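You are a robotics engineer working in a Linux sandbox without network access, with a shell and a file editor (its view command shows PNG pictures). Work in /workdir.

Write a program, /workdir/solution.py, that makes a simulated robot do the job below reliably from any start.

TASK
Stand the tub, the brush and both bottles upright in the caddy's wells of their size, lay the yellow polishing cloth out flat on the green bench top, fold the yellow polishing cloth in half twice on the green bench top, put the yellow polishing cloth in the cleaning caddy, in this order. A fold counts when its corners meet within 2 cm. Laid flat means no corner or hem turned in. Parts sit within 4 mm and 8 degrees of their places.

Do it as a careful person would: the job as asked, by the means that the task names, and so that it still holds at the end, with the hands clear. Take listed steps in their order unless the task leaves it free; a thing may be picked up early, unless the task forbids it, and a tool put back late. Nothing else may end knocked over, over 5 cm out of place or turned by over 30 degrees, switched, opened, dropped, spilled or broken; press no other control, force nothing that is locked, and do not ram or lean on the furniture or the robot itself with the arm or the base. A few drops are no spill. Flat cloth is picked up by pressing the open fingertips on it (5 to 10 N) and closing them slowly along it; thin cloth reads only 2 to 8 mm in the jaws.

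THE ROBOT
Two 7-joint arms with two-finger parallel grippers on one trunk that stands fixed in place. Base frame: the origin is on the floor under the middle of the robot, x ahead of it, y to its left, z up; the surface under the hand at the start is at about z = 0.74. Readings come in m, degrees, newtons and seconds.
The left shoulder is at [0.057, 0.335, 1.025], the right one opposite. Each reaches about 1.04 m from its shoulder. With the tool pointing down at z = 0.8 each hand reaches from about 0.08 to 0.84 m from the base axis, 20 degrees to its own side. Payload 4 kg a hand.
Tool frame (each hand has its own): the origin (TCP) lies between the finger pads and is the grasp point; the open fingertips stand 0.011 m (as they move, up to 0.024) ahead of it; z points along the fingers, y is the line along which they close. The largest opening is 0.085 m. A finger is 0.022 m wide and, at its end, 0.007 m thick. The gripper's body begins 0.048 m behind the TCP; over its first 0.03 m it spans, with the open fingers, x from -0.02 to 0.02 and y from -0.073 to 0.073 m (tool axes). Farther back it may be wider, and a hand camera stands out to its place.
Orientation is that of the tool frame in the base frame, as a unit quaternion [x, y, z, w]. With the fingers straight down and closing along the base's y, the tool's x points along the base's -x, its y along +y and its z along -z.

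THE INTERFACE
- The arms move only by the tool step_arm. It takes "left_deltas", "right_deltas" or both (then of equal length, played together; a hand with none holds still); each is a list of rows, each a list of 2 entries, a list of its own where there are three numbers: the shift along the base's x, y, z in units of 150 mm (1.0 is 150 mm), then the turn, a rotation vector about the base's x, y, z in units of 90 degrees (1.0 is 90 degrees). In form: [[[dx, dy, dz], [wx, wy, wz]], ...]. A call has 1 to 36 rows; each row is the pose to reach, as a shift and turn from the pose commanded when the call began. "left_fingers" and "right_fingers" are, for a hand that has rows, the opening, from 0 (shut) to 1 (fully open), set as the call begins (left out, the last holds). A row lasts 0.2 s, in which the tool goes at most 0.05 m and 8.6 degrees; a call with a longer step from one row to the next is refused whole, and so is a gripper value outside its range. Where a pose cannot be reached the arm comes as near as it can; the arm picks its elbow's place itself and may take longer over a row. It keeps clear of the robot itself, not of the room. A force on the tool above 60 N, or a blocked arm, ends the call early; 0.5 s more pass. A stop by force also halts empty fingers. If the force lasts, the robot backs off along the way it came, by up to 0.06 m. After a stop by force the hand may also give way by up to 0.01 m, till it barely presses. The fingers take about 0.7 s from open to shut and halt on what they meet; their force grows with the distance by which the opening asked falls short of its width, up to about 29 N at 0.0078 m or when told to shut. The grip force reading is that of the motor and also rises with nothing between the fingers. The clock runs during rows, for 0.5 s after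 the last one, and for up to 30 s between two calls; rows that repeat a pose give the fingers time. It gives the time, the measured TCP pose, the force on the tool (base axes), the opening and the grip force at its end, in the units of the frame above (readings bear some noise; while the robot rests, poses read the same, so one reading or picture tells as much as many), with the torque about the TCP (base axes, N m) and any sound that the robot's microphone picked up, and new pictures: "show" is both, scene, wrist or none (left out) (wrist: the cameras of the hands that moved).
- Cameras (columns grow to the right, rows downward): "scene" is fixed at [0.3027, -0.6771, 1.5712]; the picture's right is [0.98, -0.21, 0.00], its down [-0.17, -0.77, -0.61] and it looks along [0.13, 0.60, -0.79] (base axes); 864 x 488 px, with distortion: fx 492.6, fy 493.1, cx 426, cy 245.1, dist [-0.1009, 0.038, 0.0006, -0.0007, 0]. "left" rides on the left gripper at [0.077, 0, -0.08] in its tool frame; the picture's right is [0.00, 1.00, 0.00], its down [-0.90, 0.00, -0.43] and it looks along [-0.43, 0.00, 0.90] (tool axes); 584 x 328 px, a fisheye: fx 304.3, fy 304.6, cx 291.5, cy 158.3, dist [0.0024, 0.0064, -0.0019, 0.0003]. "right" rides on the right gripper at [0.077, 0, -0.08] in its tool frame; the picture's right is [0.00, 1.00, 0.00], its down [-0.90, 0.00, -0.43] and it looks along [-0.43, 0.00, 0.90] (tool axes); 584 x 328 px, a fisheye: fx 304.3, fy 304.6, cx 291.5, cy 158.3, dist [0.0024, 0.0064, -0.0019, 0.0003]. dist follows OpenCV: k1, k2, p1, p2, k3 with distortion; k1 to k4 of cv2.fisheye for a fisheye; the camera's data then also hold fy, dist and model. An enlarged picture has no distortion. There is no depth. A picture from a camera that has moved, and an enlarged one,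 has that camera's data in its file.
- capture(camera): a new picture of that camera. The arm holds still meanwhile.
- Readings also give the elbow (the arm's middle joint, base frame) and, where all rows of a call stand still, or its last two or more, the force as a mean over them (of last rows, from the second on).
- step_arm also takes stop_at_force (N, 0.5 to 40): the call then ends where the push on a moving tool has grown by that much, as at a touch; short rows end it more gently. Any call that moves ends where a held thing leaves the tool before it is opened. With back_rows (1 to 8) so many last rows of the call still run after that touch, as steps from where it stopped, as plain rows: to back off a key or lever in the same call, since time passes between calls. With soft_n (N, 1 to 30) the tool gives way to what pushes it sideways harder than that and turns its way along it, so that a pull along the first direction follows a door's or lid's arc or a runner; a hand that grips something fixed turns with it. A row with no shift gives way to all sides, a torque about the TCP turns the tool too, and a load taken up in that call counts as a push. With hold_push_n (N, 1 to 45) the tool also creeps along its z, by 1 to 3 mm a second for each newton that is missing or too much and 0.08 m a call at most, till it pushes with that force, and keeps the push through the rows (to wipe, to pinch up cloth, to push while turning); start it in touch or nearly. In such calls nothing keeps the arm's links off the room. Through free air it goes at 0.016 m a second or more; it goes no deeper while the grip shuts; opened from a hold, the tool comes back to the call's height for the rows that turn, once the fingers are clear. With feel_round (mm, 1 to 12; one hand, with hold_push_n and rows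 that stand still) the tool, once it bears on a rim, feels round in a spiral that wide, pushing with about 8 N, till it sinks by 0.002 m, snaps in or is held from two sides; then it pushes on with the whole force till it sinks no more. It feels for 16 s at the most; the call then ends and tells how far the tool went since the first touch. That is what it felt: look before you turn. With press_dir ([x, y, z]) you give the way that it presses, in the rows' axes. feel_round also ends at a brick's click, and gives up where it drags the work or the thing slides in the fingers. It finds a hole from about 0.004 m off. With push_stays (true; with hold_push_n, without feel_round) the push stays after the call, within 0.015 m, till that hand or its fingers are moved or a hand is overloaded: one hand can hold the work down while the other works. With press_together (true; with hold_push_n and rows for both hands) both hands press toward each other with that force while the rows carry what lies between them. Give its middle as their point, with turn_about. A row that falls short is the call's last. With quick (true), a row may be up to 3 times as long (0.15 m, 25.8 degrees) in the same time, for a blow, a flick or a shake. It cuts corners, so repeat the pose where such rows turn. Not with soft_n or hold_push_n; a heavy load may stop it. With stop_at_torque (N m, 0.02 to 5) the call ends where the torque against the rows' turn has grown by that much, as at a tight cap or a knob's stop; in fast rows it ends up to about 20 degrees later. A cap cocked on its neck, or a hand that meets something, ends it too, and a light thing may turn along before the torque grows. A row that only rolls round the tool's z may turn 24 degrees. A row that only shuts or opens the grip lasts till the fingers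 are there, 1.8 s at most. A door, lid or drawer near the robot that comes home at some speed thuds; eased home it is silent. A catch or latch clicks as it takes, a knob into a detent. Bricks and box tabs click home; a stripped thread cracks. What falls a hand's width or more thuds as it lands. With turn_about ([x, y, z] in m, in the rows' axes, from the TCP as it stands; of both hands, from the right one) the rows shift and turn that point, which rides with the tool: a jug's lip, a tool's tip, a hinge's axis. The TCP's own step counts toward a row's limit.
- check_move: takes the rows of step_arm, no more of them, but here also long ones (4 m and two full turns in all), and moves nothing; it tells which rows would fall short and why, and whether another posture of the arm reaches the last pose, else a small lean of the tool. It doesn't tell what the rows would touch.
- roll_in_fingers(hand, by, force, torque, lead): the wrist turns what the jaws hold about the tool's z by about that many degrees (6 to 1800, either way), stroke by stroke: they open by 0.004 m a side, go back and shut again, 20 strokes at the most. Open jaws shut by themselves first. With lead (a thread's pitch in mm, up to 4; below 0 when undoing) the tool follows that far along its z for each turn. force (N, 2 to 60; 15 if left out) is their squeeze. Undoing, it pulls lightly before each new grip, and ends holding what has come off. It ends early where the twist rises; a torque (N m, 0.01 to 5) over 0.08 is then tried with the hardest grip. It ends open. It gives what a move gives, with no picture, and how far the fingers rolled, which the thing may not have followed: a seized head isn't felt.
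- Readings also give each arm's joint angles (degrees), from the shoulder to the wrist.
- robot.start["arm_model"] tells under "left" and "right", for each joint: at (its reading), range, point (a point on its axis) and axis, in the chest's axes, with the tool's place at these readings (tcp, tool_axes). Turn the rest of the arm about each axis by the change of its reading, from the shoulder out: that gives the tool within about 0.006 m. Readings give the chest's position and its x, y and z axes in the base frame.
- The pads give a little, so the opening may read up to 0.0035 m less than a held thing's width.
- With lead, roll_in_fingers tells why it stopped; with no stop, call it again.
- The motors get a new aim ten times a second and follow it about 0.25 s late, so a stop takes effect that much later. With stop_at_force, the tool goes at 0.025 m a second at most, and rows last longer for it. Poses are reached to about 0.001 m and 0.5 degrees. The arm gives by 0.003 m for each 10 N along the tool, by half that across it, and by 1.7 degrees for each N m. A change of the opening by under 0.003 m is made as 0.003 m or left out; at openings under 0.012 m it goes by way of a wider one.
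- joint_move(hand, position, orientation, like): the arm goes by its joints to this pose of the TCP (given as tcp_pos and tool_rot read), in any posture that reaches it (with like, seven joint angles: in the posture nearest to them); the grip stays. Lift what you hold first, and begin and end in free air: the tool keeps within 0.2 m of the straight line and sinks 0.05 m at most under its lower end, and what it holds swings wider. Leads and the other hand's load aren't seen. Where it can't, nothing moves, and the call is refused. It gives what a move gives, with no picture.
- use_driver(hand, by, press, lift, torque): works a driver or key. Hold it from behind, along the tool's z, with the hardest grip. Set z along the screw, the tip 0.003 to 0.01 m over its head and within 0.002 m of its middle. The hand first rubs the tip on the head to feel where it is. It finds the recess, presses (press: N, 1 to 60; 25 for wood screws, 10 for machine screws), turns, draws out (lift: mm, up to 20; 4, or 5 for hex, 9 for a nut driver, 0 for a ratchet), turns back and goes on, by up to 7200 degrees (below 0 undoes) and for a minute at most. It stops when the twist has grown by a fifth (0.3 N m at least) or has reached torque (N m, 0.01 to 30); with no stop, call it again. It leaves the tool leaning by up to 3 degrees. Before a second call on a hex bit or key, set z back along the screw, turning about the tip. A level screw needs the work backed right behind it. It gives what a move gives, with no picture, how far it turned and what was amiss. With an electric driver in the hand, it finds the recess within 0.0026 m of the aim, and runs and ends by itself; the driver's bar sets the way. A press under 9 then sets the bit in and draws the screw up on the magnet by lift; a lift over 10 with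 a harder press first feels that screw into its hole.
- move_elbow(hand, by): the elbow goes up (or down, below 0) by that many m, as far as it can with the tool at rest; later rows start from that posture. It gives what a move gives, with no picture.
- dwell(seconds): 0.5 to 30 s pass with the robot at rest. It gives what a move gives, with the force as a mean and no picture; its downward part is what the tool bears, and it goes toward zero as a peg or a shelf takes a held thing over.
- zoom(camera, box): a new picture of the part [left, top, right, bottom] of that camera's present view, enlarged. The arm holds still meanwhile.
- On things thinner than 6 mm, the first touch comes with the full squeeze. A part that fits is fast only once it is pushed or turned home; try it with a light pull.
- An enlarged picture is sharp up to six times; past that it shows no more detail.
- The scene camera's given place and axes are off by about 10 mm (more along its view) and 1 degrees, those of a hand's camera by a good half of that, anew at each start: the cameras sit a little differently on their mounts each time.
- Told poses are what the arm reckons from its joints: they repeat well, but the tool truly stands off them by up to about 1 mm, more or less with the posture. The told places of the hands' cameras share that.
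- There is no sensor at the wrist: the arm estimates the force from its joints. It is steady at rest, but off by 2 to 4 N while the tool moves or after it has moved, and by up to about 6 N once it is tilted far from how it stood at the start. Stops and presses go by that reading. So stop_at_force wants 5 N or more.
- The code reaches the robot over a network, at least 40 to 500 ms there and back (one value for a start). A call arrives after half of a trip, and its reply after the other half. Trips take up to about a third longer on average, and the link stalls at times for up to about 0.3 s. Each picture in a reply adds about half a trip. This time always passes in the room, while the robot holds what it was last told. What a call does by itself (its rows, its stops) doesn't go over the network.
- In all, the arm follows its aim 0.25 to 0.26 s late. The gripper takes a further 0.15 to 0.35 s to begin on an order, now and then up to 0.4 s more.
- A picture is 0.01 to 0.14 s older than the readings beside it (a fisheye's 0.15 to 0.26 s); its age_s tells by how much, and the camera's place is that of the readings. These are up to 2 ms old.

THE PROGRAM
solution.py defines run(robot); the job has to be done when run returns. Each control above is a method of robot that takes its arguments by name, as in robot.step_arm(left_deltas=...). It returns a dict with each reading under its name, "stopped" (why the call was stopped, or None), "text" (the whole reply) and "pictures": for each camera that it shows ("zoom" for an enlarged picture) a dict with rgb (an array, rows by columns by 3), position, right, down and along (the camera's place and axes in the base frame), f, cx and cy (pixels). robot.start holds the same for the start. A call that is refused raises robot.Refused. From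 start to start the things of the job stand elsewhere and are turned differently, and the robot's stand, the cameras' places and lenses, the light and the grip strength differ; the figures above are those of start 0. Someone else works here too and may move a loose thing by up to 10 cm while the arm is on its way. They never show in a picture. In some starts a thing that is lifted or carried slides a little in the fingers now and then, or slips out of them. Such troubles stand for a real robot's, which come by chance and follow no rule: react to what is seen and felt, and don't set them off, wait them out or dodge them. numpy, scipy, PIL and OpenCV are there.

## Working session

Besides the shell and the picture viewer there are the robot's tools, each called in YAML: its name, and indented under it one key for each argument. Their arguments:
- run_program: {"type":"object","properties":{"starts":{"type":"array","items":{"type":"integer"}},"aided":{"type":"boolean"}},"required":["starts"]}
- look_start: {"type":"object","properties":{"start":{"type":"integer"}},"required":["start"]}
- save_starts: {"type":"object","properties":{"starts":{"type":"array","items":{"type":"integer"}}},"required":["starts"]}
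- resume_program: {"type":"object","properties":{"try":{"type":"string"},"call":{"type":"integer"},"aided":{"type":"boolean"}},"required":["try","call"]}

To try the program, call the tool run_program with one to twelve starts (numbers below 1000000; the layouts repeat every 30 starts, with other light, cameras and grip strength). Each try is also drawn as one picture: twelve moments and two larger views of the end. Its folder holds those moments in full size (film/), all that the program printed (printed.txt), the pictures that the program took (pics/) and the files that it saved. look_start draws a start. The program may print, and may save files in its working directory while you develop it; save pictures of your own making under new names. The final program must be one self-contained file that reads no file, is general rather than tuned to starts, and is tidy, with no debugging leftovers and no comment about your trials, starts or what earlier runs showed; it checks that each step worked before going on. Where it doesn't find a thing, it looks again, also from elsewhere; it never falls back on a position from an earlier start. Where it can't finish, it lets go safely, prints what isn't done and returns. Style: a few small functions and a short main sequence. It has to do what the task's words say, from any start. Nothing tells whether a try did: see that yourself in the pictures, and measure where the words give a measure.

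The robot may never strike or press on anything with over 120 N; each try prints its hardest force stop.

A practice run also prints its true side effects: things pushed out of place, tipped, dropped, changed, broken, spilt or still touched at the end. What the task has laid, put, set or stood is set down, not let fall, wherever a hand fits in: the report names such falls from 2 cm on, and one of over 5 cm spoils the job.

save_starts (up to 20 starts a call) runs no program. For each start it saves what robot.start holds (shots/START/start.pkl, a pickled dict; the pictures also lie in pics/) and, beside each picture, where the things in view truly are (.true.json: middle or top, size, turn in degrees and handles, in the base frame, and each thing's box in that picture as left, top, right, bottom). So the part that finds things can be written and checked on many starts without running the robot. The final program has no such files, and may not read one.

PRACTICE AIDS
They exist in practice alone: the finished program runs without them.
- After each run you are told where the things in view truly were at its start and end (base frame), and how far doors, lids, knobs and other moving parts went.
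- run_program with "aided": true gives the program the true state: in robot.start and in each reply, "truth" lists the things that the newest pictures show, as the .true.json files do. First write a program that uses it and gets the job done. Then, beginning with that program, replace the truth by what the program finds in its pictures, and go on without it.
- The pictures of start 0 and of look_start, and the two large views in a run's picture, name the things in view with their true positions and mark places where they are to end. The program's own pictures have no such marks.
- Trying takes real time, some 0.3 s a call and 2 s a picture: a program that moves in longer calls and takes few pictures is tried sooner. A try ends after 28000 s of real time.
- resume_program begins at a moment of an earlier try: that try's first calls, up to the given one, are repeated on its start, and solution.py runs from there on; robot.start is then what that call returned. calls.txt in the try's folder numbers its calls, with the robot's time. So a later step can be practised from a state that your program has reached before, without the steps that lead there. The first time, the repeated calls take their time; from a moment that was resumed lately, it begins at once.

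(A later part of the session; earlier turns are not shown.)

```bash
cd /workdir; wc -l src/*.py
```

```text
   73 src/a_head.py
  215 src/b_pic.py
  136 src/c_rig.py
  142 src/d_items.py
   76 src/e_outline.py
  297 src/f_cloth.py
   19 src/z_main.py
  958 total
```

```bash
cd /workdir; cat src/f_cloth.py src/z_main.py
```

```text
# ---------------------------------------------------------------- handling cloth

def free_spot(picture, near):
    """Middle of the free stretch of bench, right of the caddy, that the cloth is worked on."""
    points = grid(np.array([0.5, -0.1]), 0.6, 0.005)
    other = picture.clear * (1 - picture.mask("bench")) * (1 - cv2.dilate(np.uint8(cloth_mask(picture)), np.ones((13, 13))))
    other = cv2.morphologyEx(picture.sample(np.float32(other), points, BENCH), cv2.MORPH_OPEN, np.ones((3, 3)))
    free = (cv2.dilate(other, np.ones((81, 83))) < 0.5) & (points[..., 0] > 0.488) & (points[..., 1] < -0.06)
    return points[peak(points @ [-3, 1] - 9 * ~free)] if free.any() else near


def survey(rig, closest, z):
    """With the hands clear, the outline of the whole cloth from right above it. Also finds the free spot anew."""
    around, distance = rig.spot, 0.58
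    rig.rise()
    for look in range(4):
        hand = HANDS[int(around[1] < 0.05)]
        rig.park(OTHER[hand])
        rig.swing(hand, viewpoint(hand, around, distance))
        outline, whole = search(rig, hand, around, lambda picture: trace_cloth(picture, z), "cloth", distance)
        if look == 0:
            rig.spot = free_spot(rig.picture, rig.spot)
        centre = (outline.min(axis=0) + outline.max(axis=0)) / 2
        if whole and norm(centre - around) < 0.08 and distance <= closest:
            break
        around, distance = centre, closest if whole else 0.6
        closest = max(closest, distance) if look else closest
    return outline


def pinch(rig, grips, gap, push, thickness=0.0045, hold=0.0):
    """Press the open fingertips on the cloth, shut them along it and lift the pleats a little."""
    open_rise = 0.013 * (gap / OPEN) ** 2.6
    down = {hand: q + (thickness - open_rise + 0.011 * abs(np.sin(np.radians(q[4])))) * UP for hand, q in grips.items()}
    rig.move({hand: [q + 0.16 * UP, q + 0.02 * UP, q] for hand, q in down.items()}, gap=gap, step=0.045)
    if any(norm(rig.pose[hand][:2] - q[:2]) > 0.006 for hand, q in down.items()):
        raise Trouble("a hand did not reach the cloth")
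    rig.shift(grips, hold_push_n=push, press_dir=[0, 0, -1], wait=3 + int(thickness / 0.01) * 3)
    rig.shift(grips, hold_push_n=push, press_dir=[0, 0, -1], gap=hold)
    rig.shift(grips, [0, 0, 0.012], gap=None if hold else 0)
    print("RESULT   pinched", [rig.gap(hand) for hand in grips])  # DEV
    if min(rig.gap(hand) for hand in grips) < 0.0012:
        raise Trouble("a pinch took no cloth")


def grip(hand, xy, heading, period=None):
    """A pose on the bench with both fingertips level; with a period, at the equivalent heading that is easiest."""
    return reachable(hand, pose(xy, BENCH, nearest(heading, easy_heading(hand, xy), period) if period else heading), True)


def middle(rig):
    return (rig.pose["left"][:2] + rig.pose["right"][:2]) / 2


def carry(rig, way, line=None, slack=0.002, pitch=0, **options):
    """Take the point between the hands through (x, y, z, lean along x, lean along y).

    On the way to the second point the hands wheel round it, till the left lies toward the azimuth `line`.
    """
    arm = rig.pose["left"][:2] - middle(rig)
    turn = 0 if line is None else nearest(line - azimuth(arm), 0, 360)
    way = [np.r_[point, np.zeros(5 - len(point)), turn * (k > 0)] for k, point in enumerate(way)]
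    way[1:2] = np.linspace(way[0], way[1], int(abs(turn) // 12) + 2)[1:]
    rig.move({hand: [leaned(pose(p[:2] + side * (norm(arm) - slack / 2) * unit(azimuth(arm) + p[5]), p[2],
                                 rig.pose[hand][3] + p[5], -side * pitch), p[3:5]) for p in way]
              for hand, side in zip(HANDS, (1, -1))}, **options)


def drag(rig, end, toward, hang, travel, leans, height, **options):
    """Lay hanging cloth down by drawing it over the surface, while the fingers trail by the first and last lean."""
    profile = ((0, hang + 0.05), (0, hang + 0.012), (0.3, hang - 0.012), (0.5, 0.8 * hang),
               (0.8, hang / 4 + height / 2), (0.94, height + 0.008), (1, height))
    carry(rig, [(*(end - toward * travel * (1 - part)), BENCH + z, *(-toward * np.interp(part, [0.3, 0.9], leans)))
                for part, z in profile], slack=0, **options)


def slide(rig, by, z):
    """Move both hands, as upright as they can be, to this height and along the bench."""
    rig.move({hand: reachable(hand, pose(rig.pose[hand][:2] + by, z, rig.pose[hand][3]), True) for hand in HANDS}, step=0.01)


def trail(rig, hand):
    """Let the cloth hang from this hand alone, and lay it lengthwise across the free spot."""
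    rig.shift([OTHER[hand]], gap=0.04)
    rig.park(OTHER[hand])
    start, end = rig.spot - [0.18, 0], rig.spot + [0.17, 0]
    heading = nearest(90, easy_heading(hand, end))
    rig.move({hand: [pose(rig.pose[hand][:2], 1.1, rig.pose[hand][3]), pose(start, 1.25, heading),
                     pose(start, 1.19, heading), pose(end, BENCH + 0.02, heading)]})
    rig.shift([hand], gap=0.04)


def let_go(rig):
    """After a mishap, lay down any cloth that is still held, and open the hands."""
    for hand in HANDS[::-1]:
        if 0.0005 < rig.gap(hand) < 0.015 and rig.pose[hand][2] > BENCH + 0.045:
            with suppress(Trouble):
                trail(rig, hand)
    rig.shift(HANDS, gap=0.04)


# ---------------------------------------------------------------- spreading

def hand_points(q):
    return tcp(q) + rotation(q).apply([(0, 0.055, -0.07), (0, 0, -0.07), (0, -0.055, -0.07), (0.077, 0, -0.09)])


def feasible(rig, grips):
    """Whether the arms reach these grips, with the hands clear of each other and of the caddy."""
    points = [hand_points(q) for q in grips.values()]
    return (all(norm(a[:, None] - b).min() > 0.07 for a, b in combinations(points, 2))
            and np.vstack(points)[:, 1].max() < rig.spot[1] + 0.2
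            and all(abs(q[4]) < 35 and abs(q[3] - easy_heading(hand, q[:2])) < 155 and in_reach(hand, q) for hand, q in grips.items()))


def corner_grips(hand, corner, toward):
    """Pinches whose pleats run along an edge of the corner, and their costs; best is the edge that points that way."""
    for k, side in enumerate(np.array([45, -45]) * np.sign(across(corner.inward) @ toward)):
        hem, edge = azimuth(corner.inward) + side, azimuth(corner.inward) - side
        for flip in (0, 180):
            q = grip(hand, corner.place + 0.009 * unit(hem) + 0.013 * unit(edge), hem + flip + 180 * (hand == "right"), 360)
            yield 4e-4 * k + 1e-6 * flip + 5e-5 * abs(q[4]), q


def corner_pairs(outline):
    """Ways to lift the cloth by two corners: their cost, the grips and, if they end one hem, the way into the cloth."""
    mostly_open = cv2.contourArea(np.float32(outline)) > 0.55 * SIDE ** 2
    for pair in combinations(find_corners(outline), 2):
        a, b = sorted(pair, key=lambda corner: -corner.place @ unit(65))
        along, length = direction(a.place - b.place), norm(a.place - b.place)
        cost = a.flaw + b.flaw + 0.002 * (along[1] < 0.4) + 0.01 * (length > SIDE + 0.015)
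        path = abs(nearest(a.index - b.index, 0, len(outline))) * 0.001
        if mostly_open and SIDE - 0.04 < length < path < min(1.08 * length, SIDE + 0.02):
            inward = across(along) * np.sign(across(along) @ (a.inward + b.inward))
            yield cost - 0.004 + 0.2 * max(SIDE - 0.012 - length, 0), {
                "left": grip("left", a.place - 0.014 * along + 0.013 * inward, azimuth(along) - 180, 360),
                "right": grip("right", b.place + 0.014 * along + 0.013 * inward, azimuth(along), 360)}, inward
            continue
        for (left_cost, left), (right_cost, right) in product(corner_grips("left", a, -along), corner_grips("right", b, along)):
            yield cost + left_cost + right_cost, {"left": left, "right": right}, None


def stretch(rig):
    """Draw the hands apart till the cloth is taut, and bring them side by side. Returns by how much the span is short."""
    arm = rig.pose["left"][:2] - middle(rig)
    spare = np.r_[direction(arm) * max(0.4 * SIDE - norm(arm), 0), 0, 0, 0, 0]
    rig.move({"left": rig.pose["left"] + spare, "right": rig.pose["right"] - spare}, step=0.005, stop_at_force=6)
    half = norm(rig.pose["left"][:2] - middle(rig)) - 0.004
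    print("RESULT   span %.3f" % (2 * half), [rig.gap(hand) for hand in HANDS])  # DEV
    if half < 0.1 or arm[1] < 0.4 * norm(arm):
        carry(rig, [(*middle(rig), 1.1), (*rig.spot, 1.1)], 90)
    else:
        rig.move({hand: pose(rig.spot + [0, side * half], 1.1, nearest(90, rig.pose[hand][3] + 90 - azimuth(arm)))
                  for hand, side in zip(HANDS, (1, -1))})
    return SIDE - 0.03 - 2 * half


def lay_out(rig, centre, way, hang):
    """Lay the hanging cloth down round a place, drawing it away from the robot (way 1) or toward it (-1)."""
    toward = np.array([way, 0])
    end = centre + toward * (SIDE / 2 - 0.012)
    drag(rig, end, toward, hang, abs(end[0] - np.clip(end[0] - 0.4 * way, 0.22, 0.74)), (30 * (way < 0), 0), 0.022)
    slide(rig, -0.004 * toward, BENCH + 0.0055)
    rig.shift(HANDS, gap=0.04)
    slide(rig, 0.045 * toward, BENCH + 0.0055)


def fetch(rig, outline):
    """Take the cloth with one hand, well clear of the caddy's items, and trail it across the free spot."""
    locate_caddy(rig)
    inside = outline + 0.02 * (outline.mean(axis=0) - outline) / norm(outline.mean(axis=0) - outline)[:, None]
    room = np.min([norm(inside - rig.caddy.well(item)) for item in ITEMS], axis=0)
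    xy = inside[np.argmax(np.minimum(room, 0.12) - 0.1 * norm(inside - rig.spot) + 0.01 * np.random.rand(len(inside)))]
    hand = HANDS[int(xy[1] < 0)]
    rig.park(OTHER[hand])
    pinch(rig, {hand: grip(hand, xy, rig.caddy.turn + 90, 180)}, 0.04, 7, RIM - BENCH + 0.006)
    trail(rig, hand)


def spread(rig, outline):
    """Lift the cloth by the best two corners and lay it out again."""
    rig.spreads += 1
    options = [option for option in corner_pairs(outline) if feasible(rig, option[1])]
    if not options:
        return fetch(rig, outline)
    _, grips, inward = min(options, key=lambda option: option[0] + 0.0005 * max(rig.spreads - 2, 0) * np.random.rand())
    print("RESULT   grips", rig.spot, np.round(grips["left"], 3).tolist(), np.round(grips["right"], 3).tolist(), inward)  # DEV
    pinch(rig, grips, 0.04, 7)
    carry(rig, [(*middle(rig), 0.9), (*rig.spot, 1.1)], None if inward is None else 90)
    if inward is None:
        lay_out(rig, rig.spot - [0, min(stretch(rig) / 2, 0.045)], 1, 0.25)
    else:
        lay_out(rig, rig.spot, -np.sign(inward[0]), 0.28)


def smooth(rig, outline):
    """Stroke each corner outward with shut fingers, while the other hand holds the cloth down."""
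    corners = fit_quad(outline).facing(90)
    for ends in (corners[::2], corners[1::2]):
        def at(hand, inside, z):
            tip, opposite = ends if hand == "left" else ends[::-1]
            q = grip(hand, tip + inside * direction(opposite - tip), azimuth(opposite - tip) + 90, 180)
            return q + (z + 0.011 * abs(np.sin(np.radians(q[4])))) * UP

        rig.move({hand: [at(hand, 0.06, 0.17), at(hand, 0.06, 0.02)] for hand in HANDS}, gap=0)
        rig.move({"left": [at("left", 0.06, 0.0035), at("left", 0.008, 0.0035), at("left", 0.008, 0.0015), at("left", 0.008, 0.0015)],
                  "right": [at("right", 0.06, 0.0015), at("right", 0.06, 0.0015), at("right", 0.06, 0.0035), at("right", 0, 0.0035)]}, step=0.008)
        rig.rise(z=BENCH + 0.17)


# ---------------------------------------------------------------- folding and stowing

FIRST_SPINE, SECOND_SPINE = 70, 135     # the ways that the folds come to face


def drape(rig, end, facing, hang, travel, leans, height):
    """Lift the pinched line till the halves hang together, lay them down with the fold facing that way, and let go."""
    toward, top = unit(facing), BENCH + hang + 0.05
    line = nearest(facing + 90, 90)
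    carry(rig, [(*middle(rig), top), (*(end - toward * travel), top, *(-toward * leans[0]))], line, step=0.025)
    print("RESULT   hanging", [rig.gap(hand) for hand in HANDS]); rig.look("right")  # DEV
    drag(rig, end, toward, hang, travel, leans, height, step=0.02)
    rig.shift(HANDS, gap=0.025)
    rig.move({hand: np.r_[q[:3] - rotation(q).apply([0, 0, 0.07]), q[3:]] for hand, q in rig.pose.items()}, step=0.02)


def fold_once(rig, outline):
    left, right = fit_quad(outline).facing(90).reshape(2, 2, 2).mean(axis=1)
    along = direction(right - left)
    pinch(rig, {"left": grip("left", left + 0.0155 * along, azimuth(along)),
                "right": grip("right", right - 0.0155 * along, azimuth(along))}, 0.04, 7)
    drape(rig, rig.spot + [0.015, 0.095], FIRST_SPINE, 0.14, 0.26, (20, 0), 0.014)


def fold_again(rig, outline):
    spine, hems = fit_quad(outline).facing(FIRST_SPINE).reshape(2, 2, 2)
    along = across(direction(spine[0] - spine[1]))
    left = spine.mean(axis=0)
    right = left - along * (along @ (left - hems.mean(axis=0)))
    pinch(rig, {"left": grip("left", left - 0.0175 * along, azimuth(along)),
                "right": grip("right", right + 0.0165 * along, azimuth(along) - 180)}, 0.08, 8, 0.005)
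    drape(rig, rig.spot, SECOND_SPINE, 0.12, 0.21, (40, 45), 0.02)


def stow(rig, outline):
    """Take the folded cloth along its last fold and lay it in the caddy's compartment."""
    locate_caddy(rig)
    right, left = fit_quad(outline).facing(SECOND_SPINE)[1::-1]
    along = direction(left - right)
    inward = -0.035 * across(along)
    pinch(rig, {"left": grip("left", left - 0.0195 * along + inward, azimuth(along)),
                "right": grip("right", right + 0.0195 * along + inward, azimuth(along) - 180)}, OPEN, 10, 0.009)
    toward = -unit(rig.caddy.turn)
    end = rig.caddy.place(-0.02, 0.042)
    carry(rig, [(*middle(rig), 0.97), (*(end - 0.145 * toward), 0.97, *(-30 * toward))], rig.caddy.turn + 90, step=0.03)
    print("RESULT   hanging", [rig.gap(hand) for hand in HANDS]); rig.look("right")  # DEV
    drag(rig, end, toward, 0.088, 0.145, (30, 0), 0.014, pitch=8, step=0.015)
    rig.shift(HANDS, gap=0.03, wait=2)
    rig.shift(HANDS, [*(0.05 * toward), -0.003], step=0.01)


# ---------------------------------------------------------------- the cloth from heap to caddy

def lies_as(outline, short, long, flaw):
    """Whether the outline is a neat rectangle of that size: layers that do not meet make it larger or ragged."""
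    quad = fit_quad(outline)
    return np.abs(np.sort(quad.sides) - [short, short, long, long] - 0.002).max() < 0.012 and quad.flaws.max() < flaw


def in_compartment(rig, outline):
    locate_caddy(rig)
    local = (outline - rig.caddy.place(0, 0.034)) @ np.transpose([unit(rig.caddy.turn), unit(rig.caddy.turn + 90)])
    print("RESULT   in caddy", np.int32(local.min(axis=0) * 1000), np.int32(local.max(axis=0) * 1000))  # DEV
    return np.abs(local).max() < 0.115


def stow_cloth(rig):
    """Look at the cloth after each step; go on if the step worked, and else go back as far as need be."""
    steps = [(spread, None), (smooth, (SIDE, SIDE, 0.026)), (fold_once, (SIDE, SIDE, 0.009)),
             (fold_again, (SIDE / 2, SIDE, 0.01)), (stow, (SIDE / 2, SIDE / 2, 0.01))]
    last, repeats = 0, 0
    for _ in range(40):
        outline = survey(rig, 0.58 if last < 3 else 0.36, BENCH + (0.003, 0.003, 0.003, 0.006, 0.01)[last])
        quad = fit_quad(outline); print("RESULT after", steps[last][0].__name__, rig.robot.n, np.int32(quad.sides * 1000), np.int32(quad.flaws * 1000), rig.robot.cloth())  # DEV
        if last == 4 and lies_as(outline, SIDE / 2, SIDE / 2, 0.014) and in_compartment(rig, outline):
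            return
        stage = max(k for k, (_, shape) in enumerate(steps[:last + 2])
                    if not shape or lies_as(outline, *shape) and (k != last or repeats < 1))
        last, repeats = stage, (repeats + 1) * (stage == last)
        try:
            steps[stage][0](rig, outline)
        except Trouble as trouble:
            print("Trying again:", trouble)
            let_go(rig)
    raise Trouble("the cloth's steps kept failing")


# ---------------------------------------------------------------- the job

def run(robot):
    rig = Rig(robot)
    to_do = ["standing the items in their wells", "laying out, folding and stowing the cloth"]
    try:
        for hand in HANDS:
            rig.park(hand)
        for hand in HANDS[::-1]:
            calibrate(rig, hand)
        stow_items(rig)
        to_do.pop(0)
        stow_cloth(rig)
        print("The items stand in their wells and the folded cloth lies in the caddy.")
    except (Trouble, robot.Refused) as trouble:
        print(f"Not done: {'; '.join(to_do)} ({trouble}).")
    with suppress(Trouble, robot.Refused):
        let_go(rig)
        rig.rise()
```

```bash
cd /workdir; cat src/a_head.py src/b_pic.py src/c_rig.py
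```

```text
"""Stow four items in the caddy's wells, then spread, fold and stow the polishing cloth."""
from contextlib import suppress
from functools import cached_property
from itertools import combinations, product
from typing import NamedTuple

import cv2
import numpy as np
from scipy.ndimage import gaussian_filter1d, minimum_filter1d
from scipy.optimize import least_squares
from scipy.spatial.transform import Rotation


class Item(NamedTuple):
    name: str
    radius: float
    height: float
    body: float         # height of the coloured part
    well: float         # place of its well along the caddy's row


TUB = Item("tub", 0.0216, 0.072, 0.072, 0.0755)
SPRAY = Item("spray bottle", 0.0162, 0.096, 0.072, 0.0115)
BRUSH = Item("brush", 0.0121, 0.073, 0.042, -0.0425)
DROPPER = Item("dropper bottle", 0.0097, 0.070, 0.046, -0.0885)
ITEMS = (TUB, DROPPER, BRUSH, SPRAY)  # the tallest goes last, so that it is in no one's way

BENCH = 0.74                    # height of the bench top
FLOOR = BENCH + 0.004           # floor of the tray, the wells and the compartment
RIM = BENCH + 0.028             # top of the caddy
CADDY = np.array([0.216, 0.292])  # along and across the row of wells
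PLAY = 0.0011                   # by which a well's radius exceeds its item's
SIDE = 0.31                     # of the square cloth
COLOURS = {"bench": (143, 165, 125), "grey": (105, 98, 90), "wood": (150, 115, 85), "cloth": (215, 165, 55),
           TUB.name: (78, 115, 80), SPRAY.name: (70, 92, 115), BRUSH.name: (142, 66, 54), DROPPER.name: (180, 106, 46)}

HANDS = ("left", "right")
OTHER = {"left": "right", "right": "left"}
SHOULDER = {"left": np.array([0.057, 0.335, 1.025]), "right": np.array([0.057, -0.335, 1.025])}
OPEN = 0.085                    # largest opening of the jaws
TIP = 0.024                     # from the TCP to the shut fingertips


class Trouble(Exception):
    """A step did not work."""


# ---------------------------------------------------------------- plane geometry

def unit(degrees):
    return np.array([np.cos(np.radians(degrees)), np.sin(np.radians(degrees))])


def azimuth(v):
    return np.degrees(np.arctan2(v[1], v[0]))


def norm(v):
    return np.linalg.norm(v, axis=-1)


def direction(v):
    return v / norm(v)


def across(v):
    return np.array([-v[1], v[0]])


def nearest(angle, to, period=180):
    return (angle - to + period / 2) % period - period / 2 + to


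# ---------------------------------------------------------------- pictures

class Picture:
    """A hand camera's picture, colour-balanced on the bench, with its mount's error taken out."""

    def __init__(self, raw, mount=np.zeros(6), gap=OPEN):
        self.raw = raw
        told = np.array([raw["right"], raw["down"], raw["along"]]).T
        self.position = raw["position"] + told @ mount[:3]
        self.axes = told @ Rotation.from_rotvec(mount[3:]).as_matrix()
        self.matrix = np.array([[raw["f"], 0, raw["cx"]], [0, raw["fy"], raw["cy"]], [0, 0, 1]])
        self.dist = np.array(raw["dist"], float)
        self.gap = gap

    @cached_property
    def rgb(self):
        rgb = cv2.GaussianBlur(self.raw["rgb"], (0, 0), 0.7)
        hsv = cv2.cvtColor(rgb, cv2.COLOR_RGB2HSV)
        bench = cv2.inRange(hsv, (33, 30, 90), (68, 90, 255)) > 0
        gain = COLOURS["bench"] / np.median(rgb[bench], axis=0) if bench.sum() > 2000 else 1
        return (rgb * gain).astype(np.float32)

    @cached_property
    def labels(self):
        tints = np.diff(np.log(self.rgb + 8))[:, :, None] - np.diff(np.log(np.array(list(COLOURS.values())) + 8))
        return norm(tints).argmin(axis=2)

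    def mask(self, colour):
        """1 where that is the nearest of the known colours."""
        return (self.labels == list(COLOURS).index(colour)) * self.clear

    @cached_property
    def clear(self):
        """1 where the fingers hide nothing."""
        rows, columns = np.indices(self.rgb.shape[:2])
        beyond_pad = np.abs(columns - self.raw["cx"]) - 1200 * self.gap
        finger = (rows > 198) & (beyond_pad > -14) & (beyond_pad < 38 + 1.2 * np.maximum(rows - 228, 0))
        return np.float32(~finger & ((rows < 272) | (beyond_pad < -14)))

    @cached_property
    def over_bench(self):
        """1 within the bench top's outline."""
        bench = cv2.findNonZero(cv2.erode(self.mask("bench"), np.ones((9, 9))))
        inside = np.zeros_like(self.clear)
        if bench is not None:
            cv2.fillConvexPoly(inside, cv2.convexHull(bench), 1)
        return cv2.dilate(inside, np.ones((31, 31)))

    def pixel(self, points):
        q = (points - self.position) @ self.axes
        off = norm(q[..., :2]) + 1e-12
        angle = np.arctan2(off, q[..., 2])
        bent = angle * (1 + sum(k * angle ** (2 * n + 2) for n, k in enumerate(self.dist)))
        return q[..., :2] * (bent / off)[..., None] * np.diag(self.matrix)[:2] + self.matrix[:2, 2]

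    def ray(self, pixels):
        pixels = np.asarray(pixels, float)
        flat = cv2.fisheye.undistortPoints(pixels.reshape(-1, 1, 2), self.matrix, self.dist)[:, 0]
        return (np.c_[flat, np.ones(len(flat))] @ self.axes.T).reshape(*pixels.shape[:-1], 3)

    def on_level(self, pixels, z):
        ray = self.ray(pixels)
        return self.position[:2] + ray[..., :2] * (z - self.position[2]) / ray[..., 2:]

    def sample(self, image, xy, z):
        """The image's values at a 2-D array of points on the level z."""
        uv = self.pixel(np.dstack([xy, np.full(xy.shape[:2], z)])).astype(np.float32)
        return cv2.remap(image, uv[..., 0], uv[..., 1], cv2.INTER_LINEAR)


def grid(centre, half, step):
    """Points of a square patch: rows run along x, columns along y."""
    ticks = np.arange(-round(half / step), round(half / step) + 1) * step
    return np.dstack(np.meshgrid(ticks, ticks, indexing="ij")) + centre


def peak(scores):
    return np.unravel_index(np.argmax(scores), scores.shape)


class Caddy(NamedTuple):
    centre: np.ndarray
    turn: float                 # azimuth of the row of wells, which lies to the right

    def place(self, along, left):
        return self.centre + along * unit(self.turn) + left * unit(self.turn + 90)

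    def well(self, item):
        return self.place(item.well, -0.11)


def find_caddy(picture, facing=0):
    """The dark rectangle of the caddy's size, turned about that way, or None."""
    points = grid(np.array([0.5, 0.1]), 0.5, 0.004)
    dark = picture.sample(picture.mask("grey") * (picture.rgb[..., 1] < 140), points, RIM)
    bench = picture.sample(picture.mask("bench"), points, RIM)
    best = (0.7, None)
    for turn in np.arange(-90, 90, 2.0):
        local = np.abs(grid(0, 0.21, 0.004) @ np.array([unit(turn), unit(turn + 90)]).T)
        outside = (local - CADDY / 2).max(axis=2)
        body, border = np.float32(outside < 0), np.float32((outside > 0) & (outside < 0.02))
        scores = cv2.filter2D(dark - bench, -1, body / body.sum())
        scores += cv2.filter2D(bench - dark, -1, border / border.sum()) / 2
        if scores.max() > best[0]:
            best = (scores.max(), Caddy(points[peak(scores)], nearest(turn, facing)))
    return best[1]


def find_well(picture, radius, near, reach):
    """Centre of the dark disc of this radius within reach of a point, and how clear it is."""
    shade = np.log(picture.rgb.mean(axis=2) + 10)
    spokes = np.array([unit(a) for a in range(0, 360, 10)])

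    def at(image, centres, radii):
        points = centres[:, None, None] + spokes[:, None] * radii[:, None]
        return picture.sample(image, points.reshape(len(centres), -1, 2), RIM).reshape(points.shape[:3])

    centres = grid(near, reach, 0.001).reshape(-1, 2)
    ring = radius + np.array([-0.0012, 0.0015])
    step = np.diff(at(shade, centres, ring))[..., 0] * (at(picture.clear, centres, ring).min(axis=2) > 0.99)
    scores = np.clip(step, -0.15, 0.15).mean(axis=1) / 0.15
    centre = centres[np.argmax(scores)]

    radii = radius + np.arange(-0.003, 0.003, 0.0002)
    slope = np.diff(at(np.exp(shade), centre[None], radii)[0])
    edge = np.clip(slope - slope.max(axis=1, keepdims=True) / 2, 0, None) + 1e-9
    rim = centre + spokes * (edge @ (radii[1:] - 0.0001) / edge.sum(axis=1))[:, None]
    weight = np.clip(step[np.argmax(scores)] / 0.15, 0, 1)
    fit = least_squares(lambda p: weight * (norm(rim - p[:2]) - p[2]), [*centre, radius], loss="cauchy", f_scale=0.0004)
    return fit.x[:2], scores.max()


def find_empty_caddy(picture):
    """The caddy, turned so that its four empty wells are where they belong, or None."""
    found = find_caddy(picture)
    for caddy in (found, found._replace(turn=found.turn + 180)) if found else ():
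        if all(find_well(picture, item.radius + PLAY, caddy.well(item), 0.018)[1] > 0.6 for item in ITEMS):
            return caddy


def fit_mount(sightings):
    """The camera mount's error that agrees best with (picture, item, pixel) sightings of wells, and the misfit."""
    def misfit(p):
        wells = dict(zip(ITEMS, p[6:].reshape(-1, 2)))
        errors = [Picture(raw, p[:6]).pixel(np.r_[wells[item], RIM]) - pixel for raw, item, pixel in sightings]
        return np.r_[np.ravel(errors) / 0.3, p[:3] / 0.005, p[3:6] / 0.01]

    guess = {item: Picture(raw).on_level(pixel, RIM) for raw, item, pixel in sightings}
    fit = least_squares(misfit, np.r_[np.zeros(6), np.ravel([guess[item] for item in ITEMS])], loss="soft_l1", x_scale=0.01)
    return fit.x[:6], 0.3 * np.abs(fit.fun[:-6]).max()


def largest_blob(mask):
    count, labels, stats, _ = cv2.connectedComponentsWithStats(mask.astype(np.uint8))
    return labels == (1 + np.argmax(stats[1:, cv2.CC_STAT_AREA]) if count > 1 else -1)


def silhouette(picture, item, foot, axis=(0, 0, 1), sunk=0):
    """Mask of the item's coloured part, were its foot there, its axis that way and so much of it hidden."""
    turn = Rotation.align_vectors([axis], [(0, 0, 1)])[0]
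    rims = [(*(item.radius * unit(a)), z) for a in range(0, 360, 20) for z in (sunk, item.body)]
    hull = cv2.convexHull(np.int32(picture.pixel(foot + turn.apply(rims)) * 16))
    return cv2.fillConvexPoly(np.zeros(picture.clear.shape, np.uint8), hull, 1, shift=4) > 0


def item_mask(picture, item):
    mask = picture.mask(item.name) * picture.over_bench
    cloth = largest_blob(picture.mask("cloth"))
    if cloth.sum() > 300:
        mask *= cv2.morphologyEx(np.uint8(cloth), cv2.MORPH_CLOSE, np.ones((15, 15))) == 0
    return largest_blob(cv2.morphologyEx(mask, cv2.MORPH_OPEN, np.ones((3, 3))))


def spot_item(picture, item):
    """Rough place of the item, or None."""
    rows, columns = np.nonzero(item_mask(picture, item))
    if len(rows) > 25:
        xy = picture.on_level([columns.mean(), rows.mean()], FLOOR + item.body / 2)
        expected = (2 * item.radius * picture.raw["f"] / norm(picture.position - np.r_[xy, FLOOR])) ** 2
        return xy if len(rows) > 0.25 * expected else None


def sight_item(picture, item, near, low=FLOOR + 0.008):
    """The vertical plane through the camera and a standing item's axis, as (normal, offset)."""
    normal = across(direction(near - picture.position[:2]))
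    offsets = np.arange(-0.04, 0.04, 0.0001)
    line = (near + offsets[:, None] * normal)[None]
    profile = np.mean([picture.sample(picture.rgb, line, z)[0] for z in low + np.arange(0, 0.025, 0.002)], axis=0)
    chroma = np.log(profile + 20)
    chroma -= 0.7 * chroma.mean(axis=1, keepdims=True)
    edge = norm(np.gradient(cv2.GaussianBlur(chroma, (1, 0), 0, sigmaY=5), axis=0))
    half = round(item.radius / 0.0001)
    pairs = np.sqrt(edge[:-2 * half] * edge[2 * half:]) * (np.abs(offsets[half:-half]) < 0.008)
    middle = np.argmax(pairs) + half
    flanks = [at - 10 + np.argmax(edge[at - 10:at + 11]) for at in (middle - half, middle + half)]
    return normal, normal @ near + offsets[flanks].mean()


def overlap(picture, item, foot, axis=(0, 0, 1)):
    seen, model = item_mask(picture, item), silhouette(picture, item, foot, axis)
    return (seen & model).sum() / max((seen | model).sum(), 1)


def stands_in_well(picture, item, caddy):
    expected = silhouette(picture, item, np.r_[caddy.well(item), FLOOR], sunk=RIM - FLOOR)
    print("RESULT   in well", item.name, "%.2f" % (picture.mask(item.name)[expected].sum() / expected.sum()))  # DEV
    return picture.mask(item.name)[expected].sum() > 0.25 * expected.sum()


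def measure_slide(picture, item, foot):
    """How far below that place the foot of the held item is, from the end that shows beyond the fingertips."""
    votes = 2 * picture.mask(item.name)[:195] - 1
    return max(np.arange(-0.004, 0.045, 0.001), key=lambda slide: votes[silhouette(picture, item, foot - [0, 0, slide])[:195]].sum())


# ---------------------------------------------------------------- arms
# A pose is [x, y, z, heading, pitch, roll] of the shut fingertips, in m and degrees. The heading is
# the azimuth of the camera's side; pitch leans the fingers toward it, roll to the left of it.

UP = np.array([0, 0, 1.0, 0, 0, 0])
DOWN = Rotation.from_euler("x", np.pi)
ELBOW_OUT = [-15, 35, -40, 90, 25, 70, 0]
PARK = {"left": np.array([0.45, 0.5, 1.02, 0, 0, 0]), "right": np.array([0.45, -0.5, 1.02, 0, 0, 0])}


def pose(xy, z, heading=0.0, pitch=0.0, roll=0.0):
    return np.array([*xy, z, heading, pitch, roll], float)


def rotation(q):
    return Rotation.from_euler("ZXY", [q[3], q[5], -q[4]], degrees=True) * DOWN


def tcp(q):
    return q[:3] - rotation(q).apply([0, 0, TIP])


def leaned(q, lean):
    """The pose with its fingers leaned further by a horizontal vector, in degrees."""
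    return q + [0, 0, 0, 0, np.dot(lean, unit(q[3])), np.dot(lean, unit(q[3] + 90))]


def in_reach(hand, q):
    wrist = q[:3] - rotation(q).apply([0, 0, 0.3335])
    return 0.27 <= norm(wrist - SHOULDER[hand]) <= 0.708


def easy_heading(hand, xy):
    """The heading at which the wrist's last joint is in the middle of its range."""
    return azimuth(xy - SHOULDER[hand][:2]) + (-25 if hand == "left" else 25)


LEANS = sorted(np.arange(-45, 45.1, 0.5), key=abs)


def reachable(hand, q, level=False):
    """The pose, leaned as little as the arm needs; with level, both fingertips stay equally high."""
    along = unit(q[3]) if level else direction(q[:2] - SHOULDER[hand][:2])
    return next((t for t in (leaned(q, a * along) for a in LEANS) if in_reach(hand, t)), q)


def viewpoint(hand, xy, distance, heading=0.0, pitch=17.5):
    """A pose from which the hand's camera sees a place on the bench, clear of the fingers."""
    for lean in LEANS:
        q = leaned(pose((0, 0), 0, heading, pitch), lean * direction(xy - SHOULDER[hand][:2]))
        q[:3] = np.r_[xy, BENCH] - rotation(q).apply(distance * np.array([-0.3, 0, 0.954]) + [0.077, 0, -0.08 - TIP])
        if in_reach(hand, q):
            break
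    return q


class Rig:
    """The robot, moved through poses, and what it knows of the bench."""

    def __init__(self, robot):
        self.robot = robot
        self.pose = {hand: np.zeros(6) for hand in HANDS}
        self.mount = {hand: np.zeros(6) for hand in HANDS}
        self.picture = self.caddy = None
        self.spot = np.array([0.49, -0.2])  # middle of the free place for the cloth
        self.spreads = 0
        self.note(robot.start)

    def note(self, reply):
        self.reply = reply
        for hand in HANDS:
            turn = Rotation.from_quat(reply[hand + "_tool_rot"])
            heading, roll, pitch = (turn * DOWN).as_euler("ZXY", degrees=True)
            tip = reply[hand + "_tcp_pos"] + turn.apply([0, 0, TIP])
            self.pose[hand] = np.array([*tip, nearest(heading, self.pose[hand][3], 360), -pitch, roll])

    def gap(self, hand):
        return self.reply[hand + "_finger_gap"]

    def pace(self, ways, step):
        """Evenly paced poses along each hand's way, as many for each hand."""
        ways = {hand: np.vstack([self.pose[hand], way]) for hand, way in ways.items()}
        legs = np.diff(list(ways.values()), axis=1)
        counts = np.ceil(np.maximum(norm(legs[..., :3]) / step, norm(legs[..., 3:]) / 5.5).max(axis=0) + 1e-6)
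        return {hand: [q for a, b, n in zip(way, way[1:], counts) for q in np.linspace(a, b, int(n) + 1)[1:]] for hand, way in ways.items()}

    def move(self, ways, gap=None, step=0.04, wait=0, **options):
        """Take hands through their poses together. Tells whether a move with stop_at_force met something."""
        ways = {hand: [q if np.array_equal(q, self.pose[hand]) else reachable(hand, q) for q in way] for hand, way in self.pace(ways, step).items()}
        rows = {hand: way + way[-1:] * wait for hand, way in self.pace(ways, 0.046).items()}
        for first in range(0, len(next(iter(rows.values()))), 36):
            for hand, way in rows.items():
                start, part = self.pose[hand], way[first:first + 36]
                turns = [(rotation(q) * rotation(start).inv()).as_rotvec() / (np.pi / 2) for q in part]
                options[hand + "_deltas"] = [[list((tcp(q) - tcp(start)) / 0.15), list(w)] for q, w in zip(part, turns)]
                if gap is not None:
                    options[hand + "_fingers"] = min(gap / OPEN, 1.0)
                self.pose[hand] = part[-1]
            self.note(self.robot.step_arm(**options))
            if self.reply["stopped"] and "stop_at_force" in options:
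                return True
            if self.reply["stopped"] or "out of reach" in self.reply["text"]:
                raise Trouble(self.reply["stopped"] or "a pose was out of reach")
        return False

    def shift(self, hands, by=(0, 0, 0), **options):
        return self.move({hand: self.pose[hand] + [*by, 0, 0, 0] for hand in hands}, **options)

    def rise(self, hands=HANDS, z=0.93):
        low = [hand for hand in hands if self.pose[hand][2] < z - 0.005]
        if low:
            self.move({hand: self.pose[hand] + (z - self.pose[hand][2]) * UP for hand in low})

    def swing(self, hand, q):
        """Go to a pose in free air by the joints, which unwinds the arm's posture."""
        self.rise([hand])
        try:
            reply = self.robot.joint_move(hand=hand, position=list(tcp(q)), orientation=list(rotation(q).as_quat()), like=ELBOW_OUT)
        except self.robot.Refused:
            return self.move({hand: q})
        self.pose[hand] = q
        self.note(reply)

    def park(self, hand):
        if norm(self.pose[hand][:3] - PARK[hand][:3]) > 0.02:
            self.swing(hand, PARK[hand])

    def look(self, hand, q=None, wait=1, **options):
        """The picture of the hand's camera, from that pose if one is given."""
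        if q is not None:
            with suppress(Trouble):
                self.move({hand: q}, wait=wait, **options)
        self.picture = Picture(self.robot.capture(camera=hand)["pictures"][hand], self.mount[hand], self.gap(hand))
        return self.picture
```

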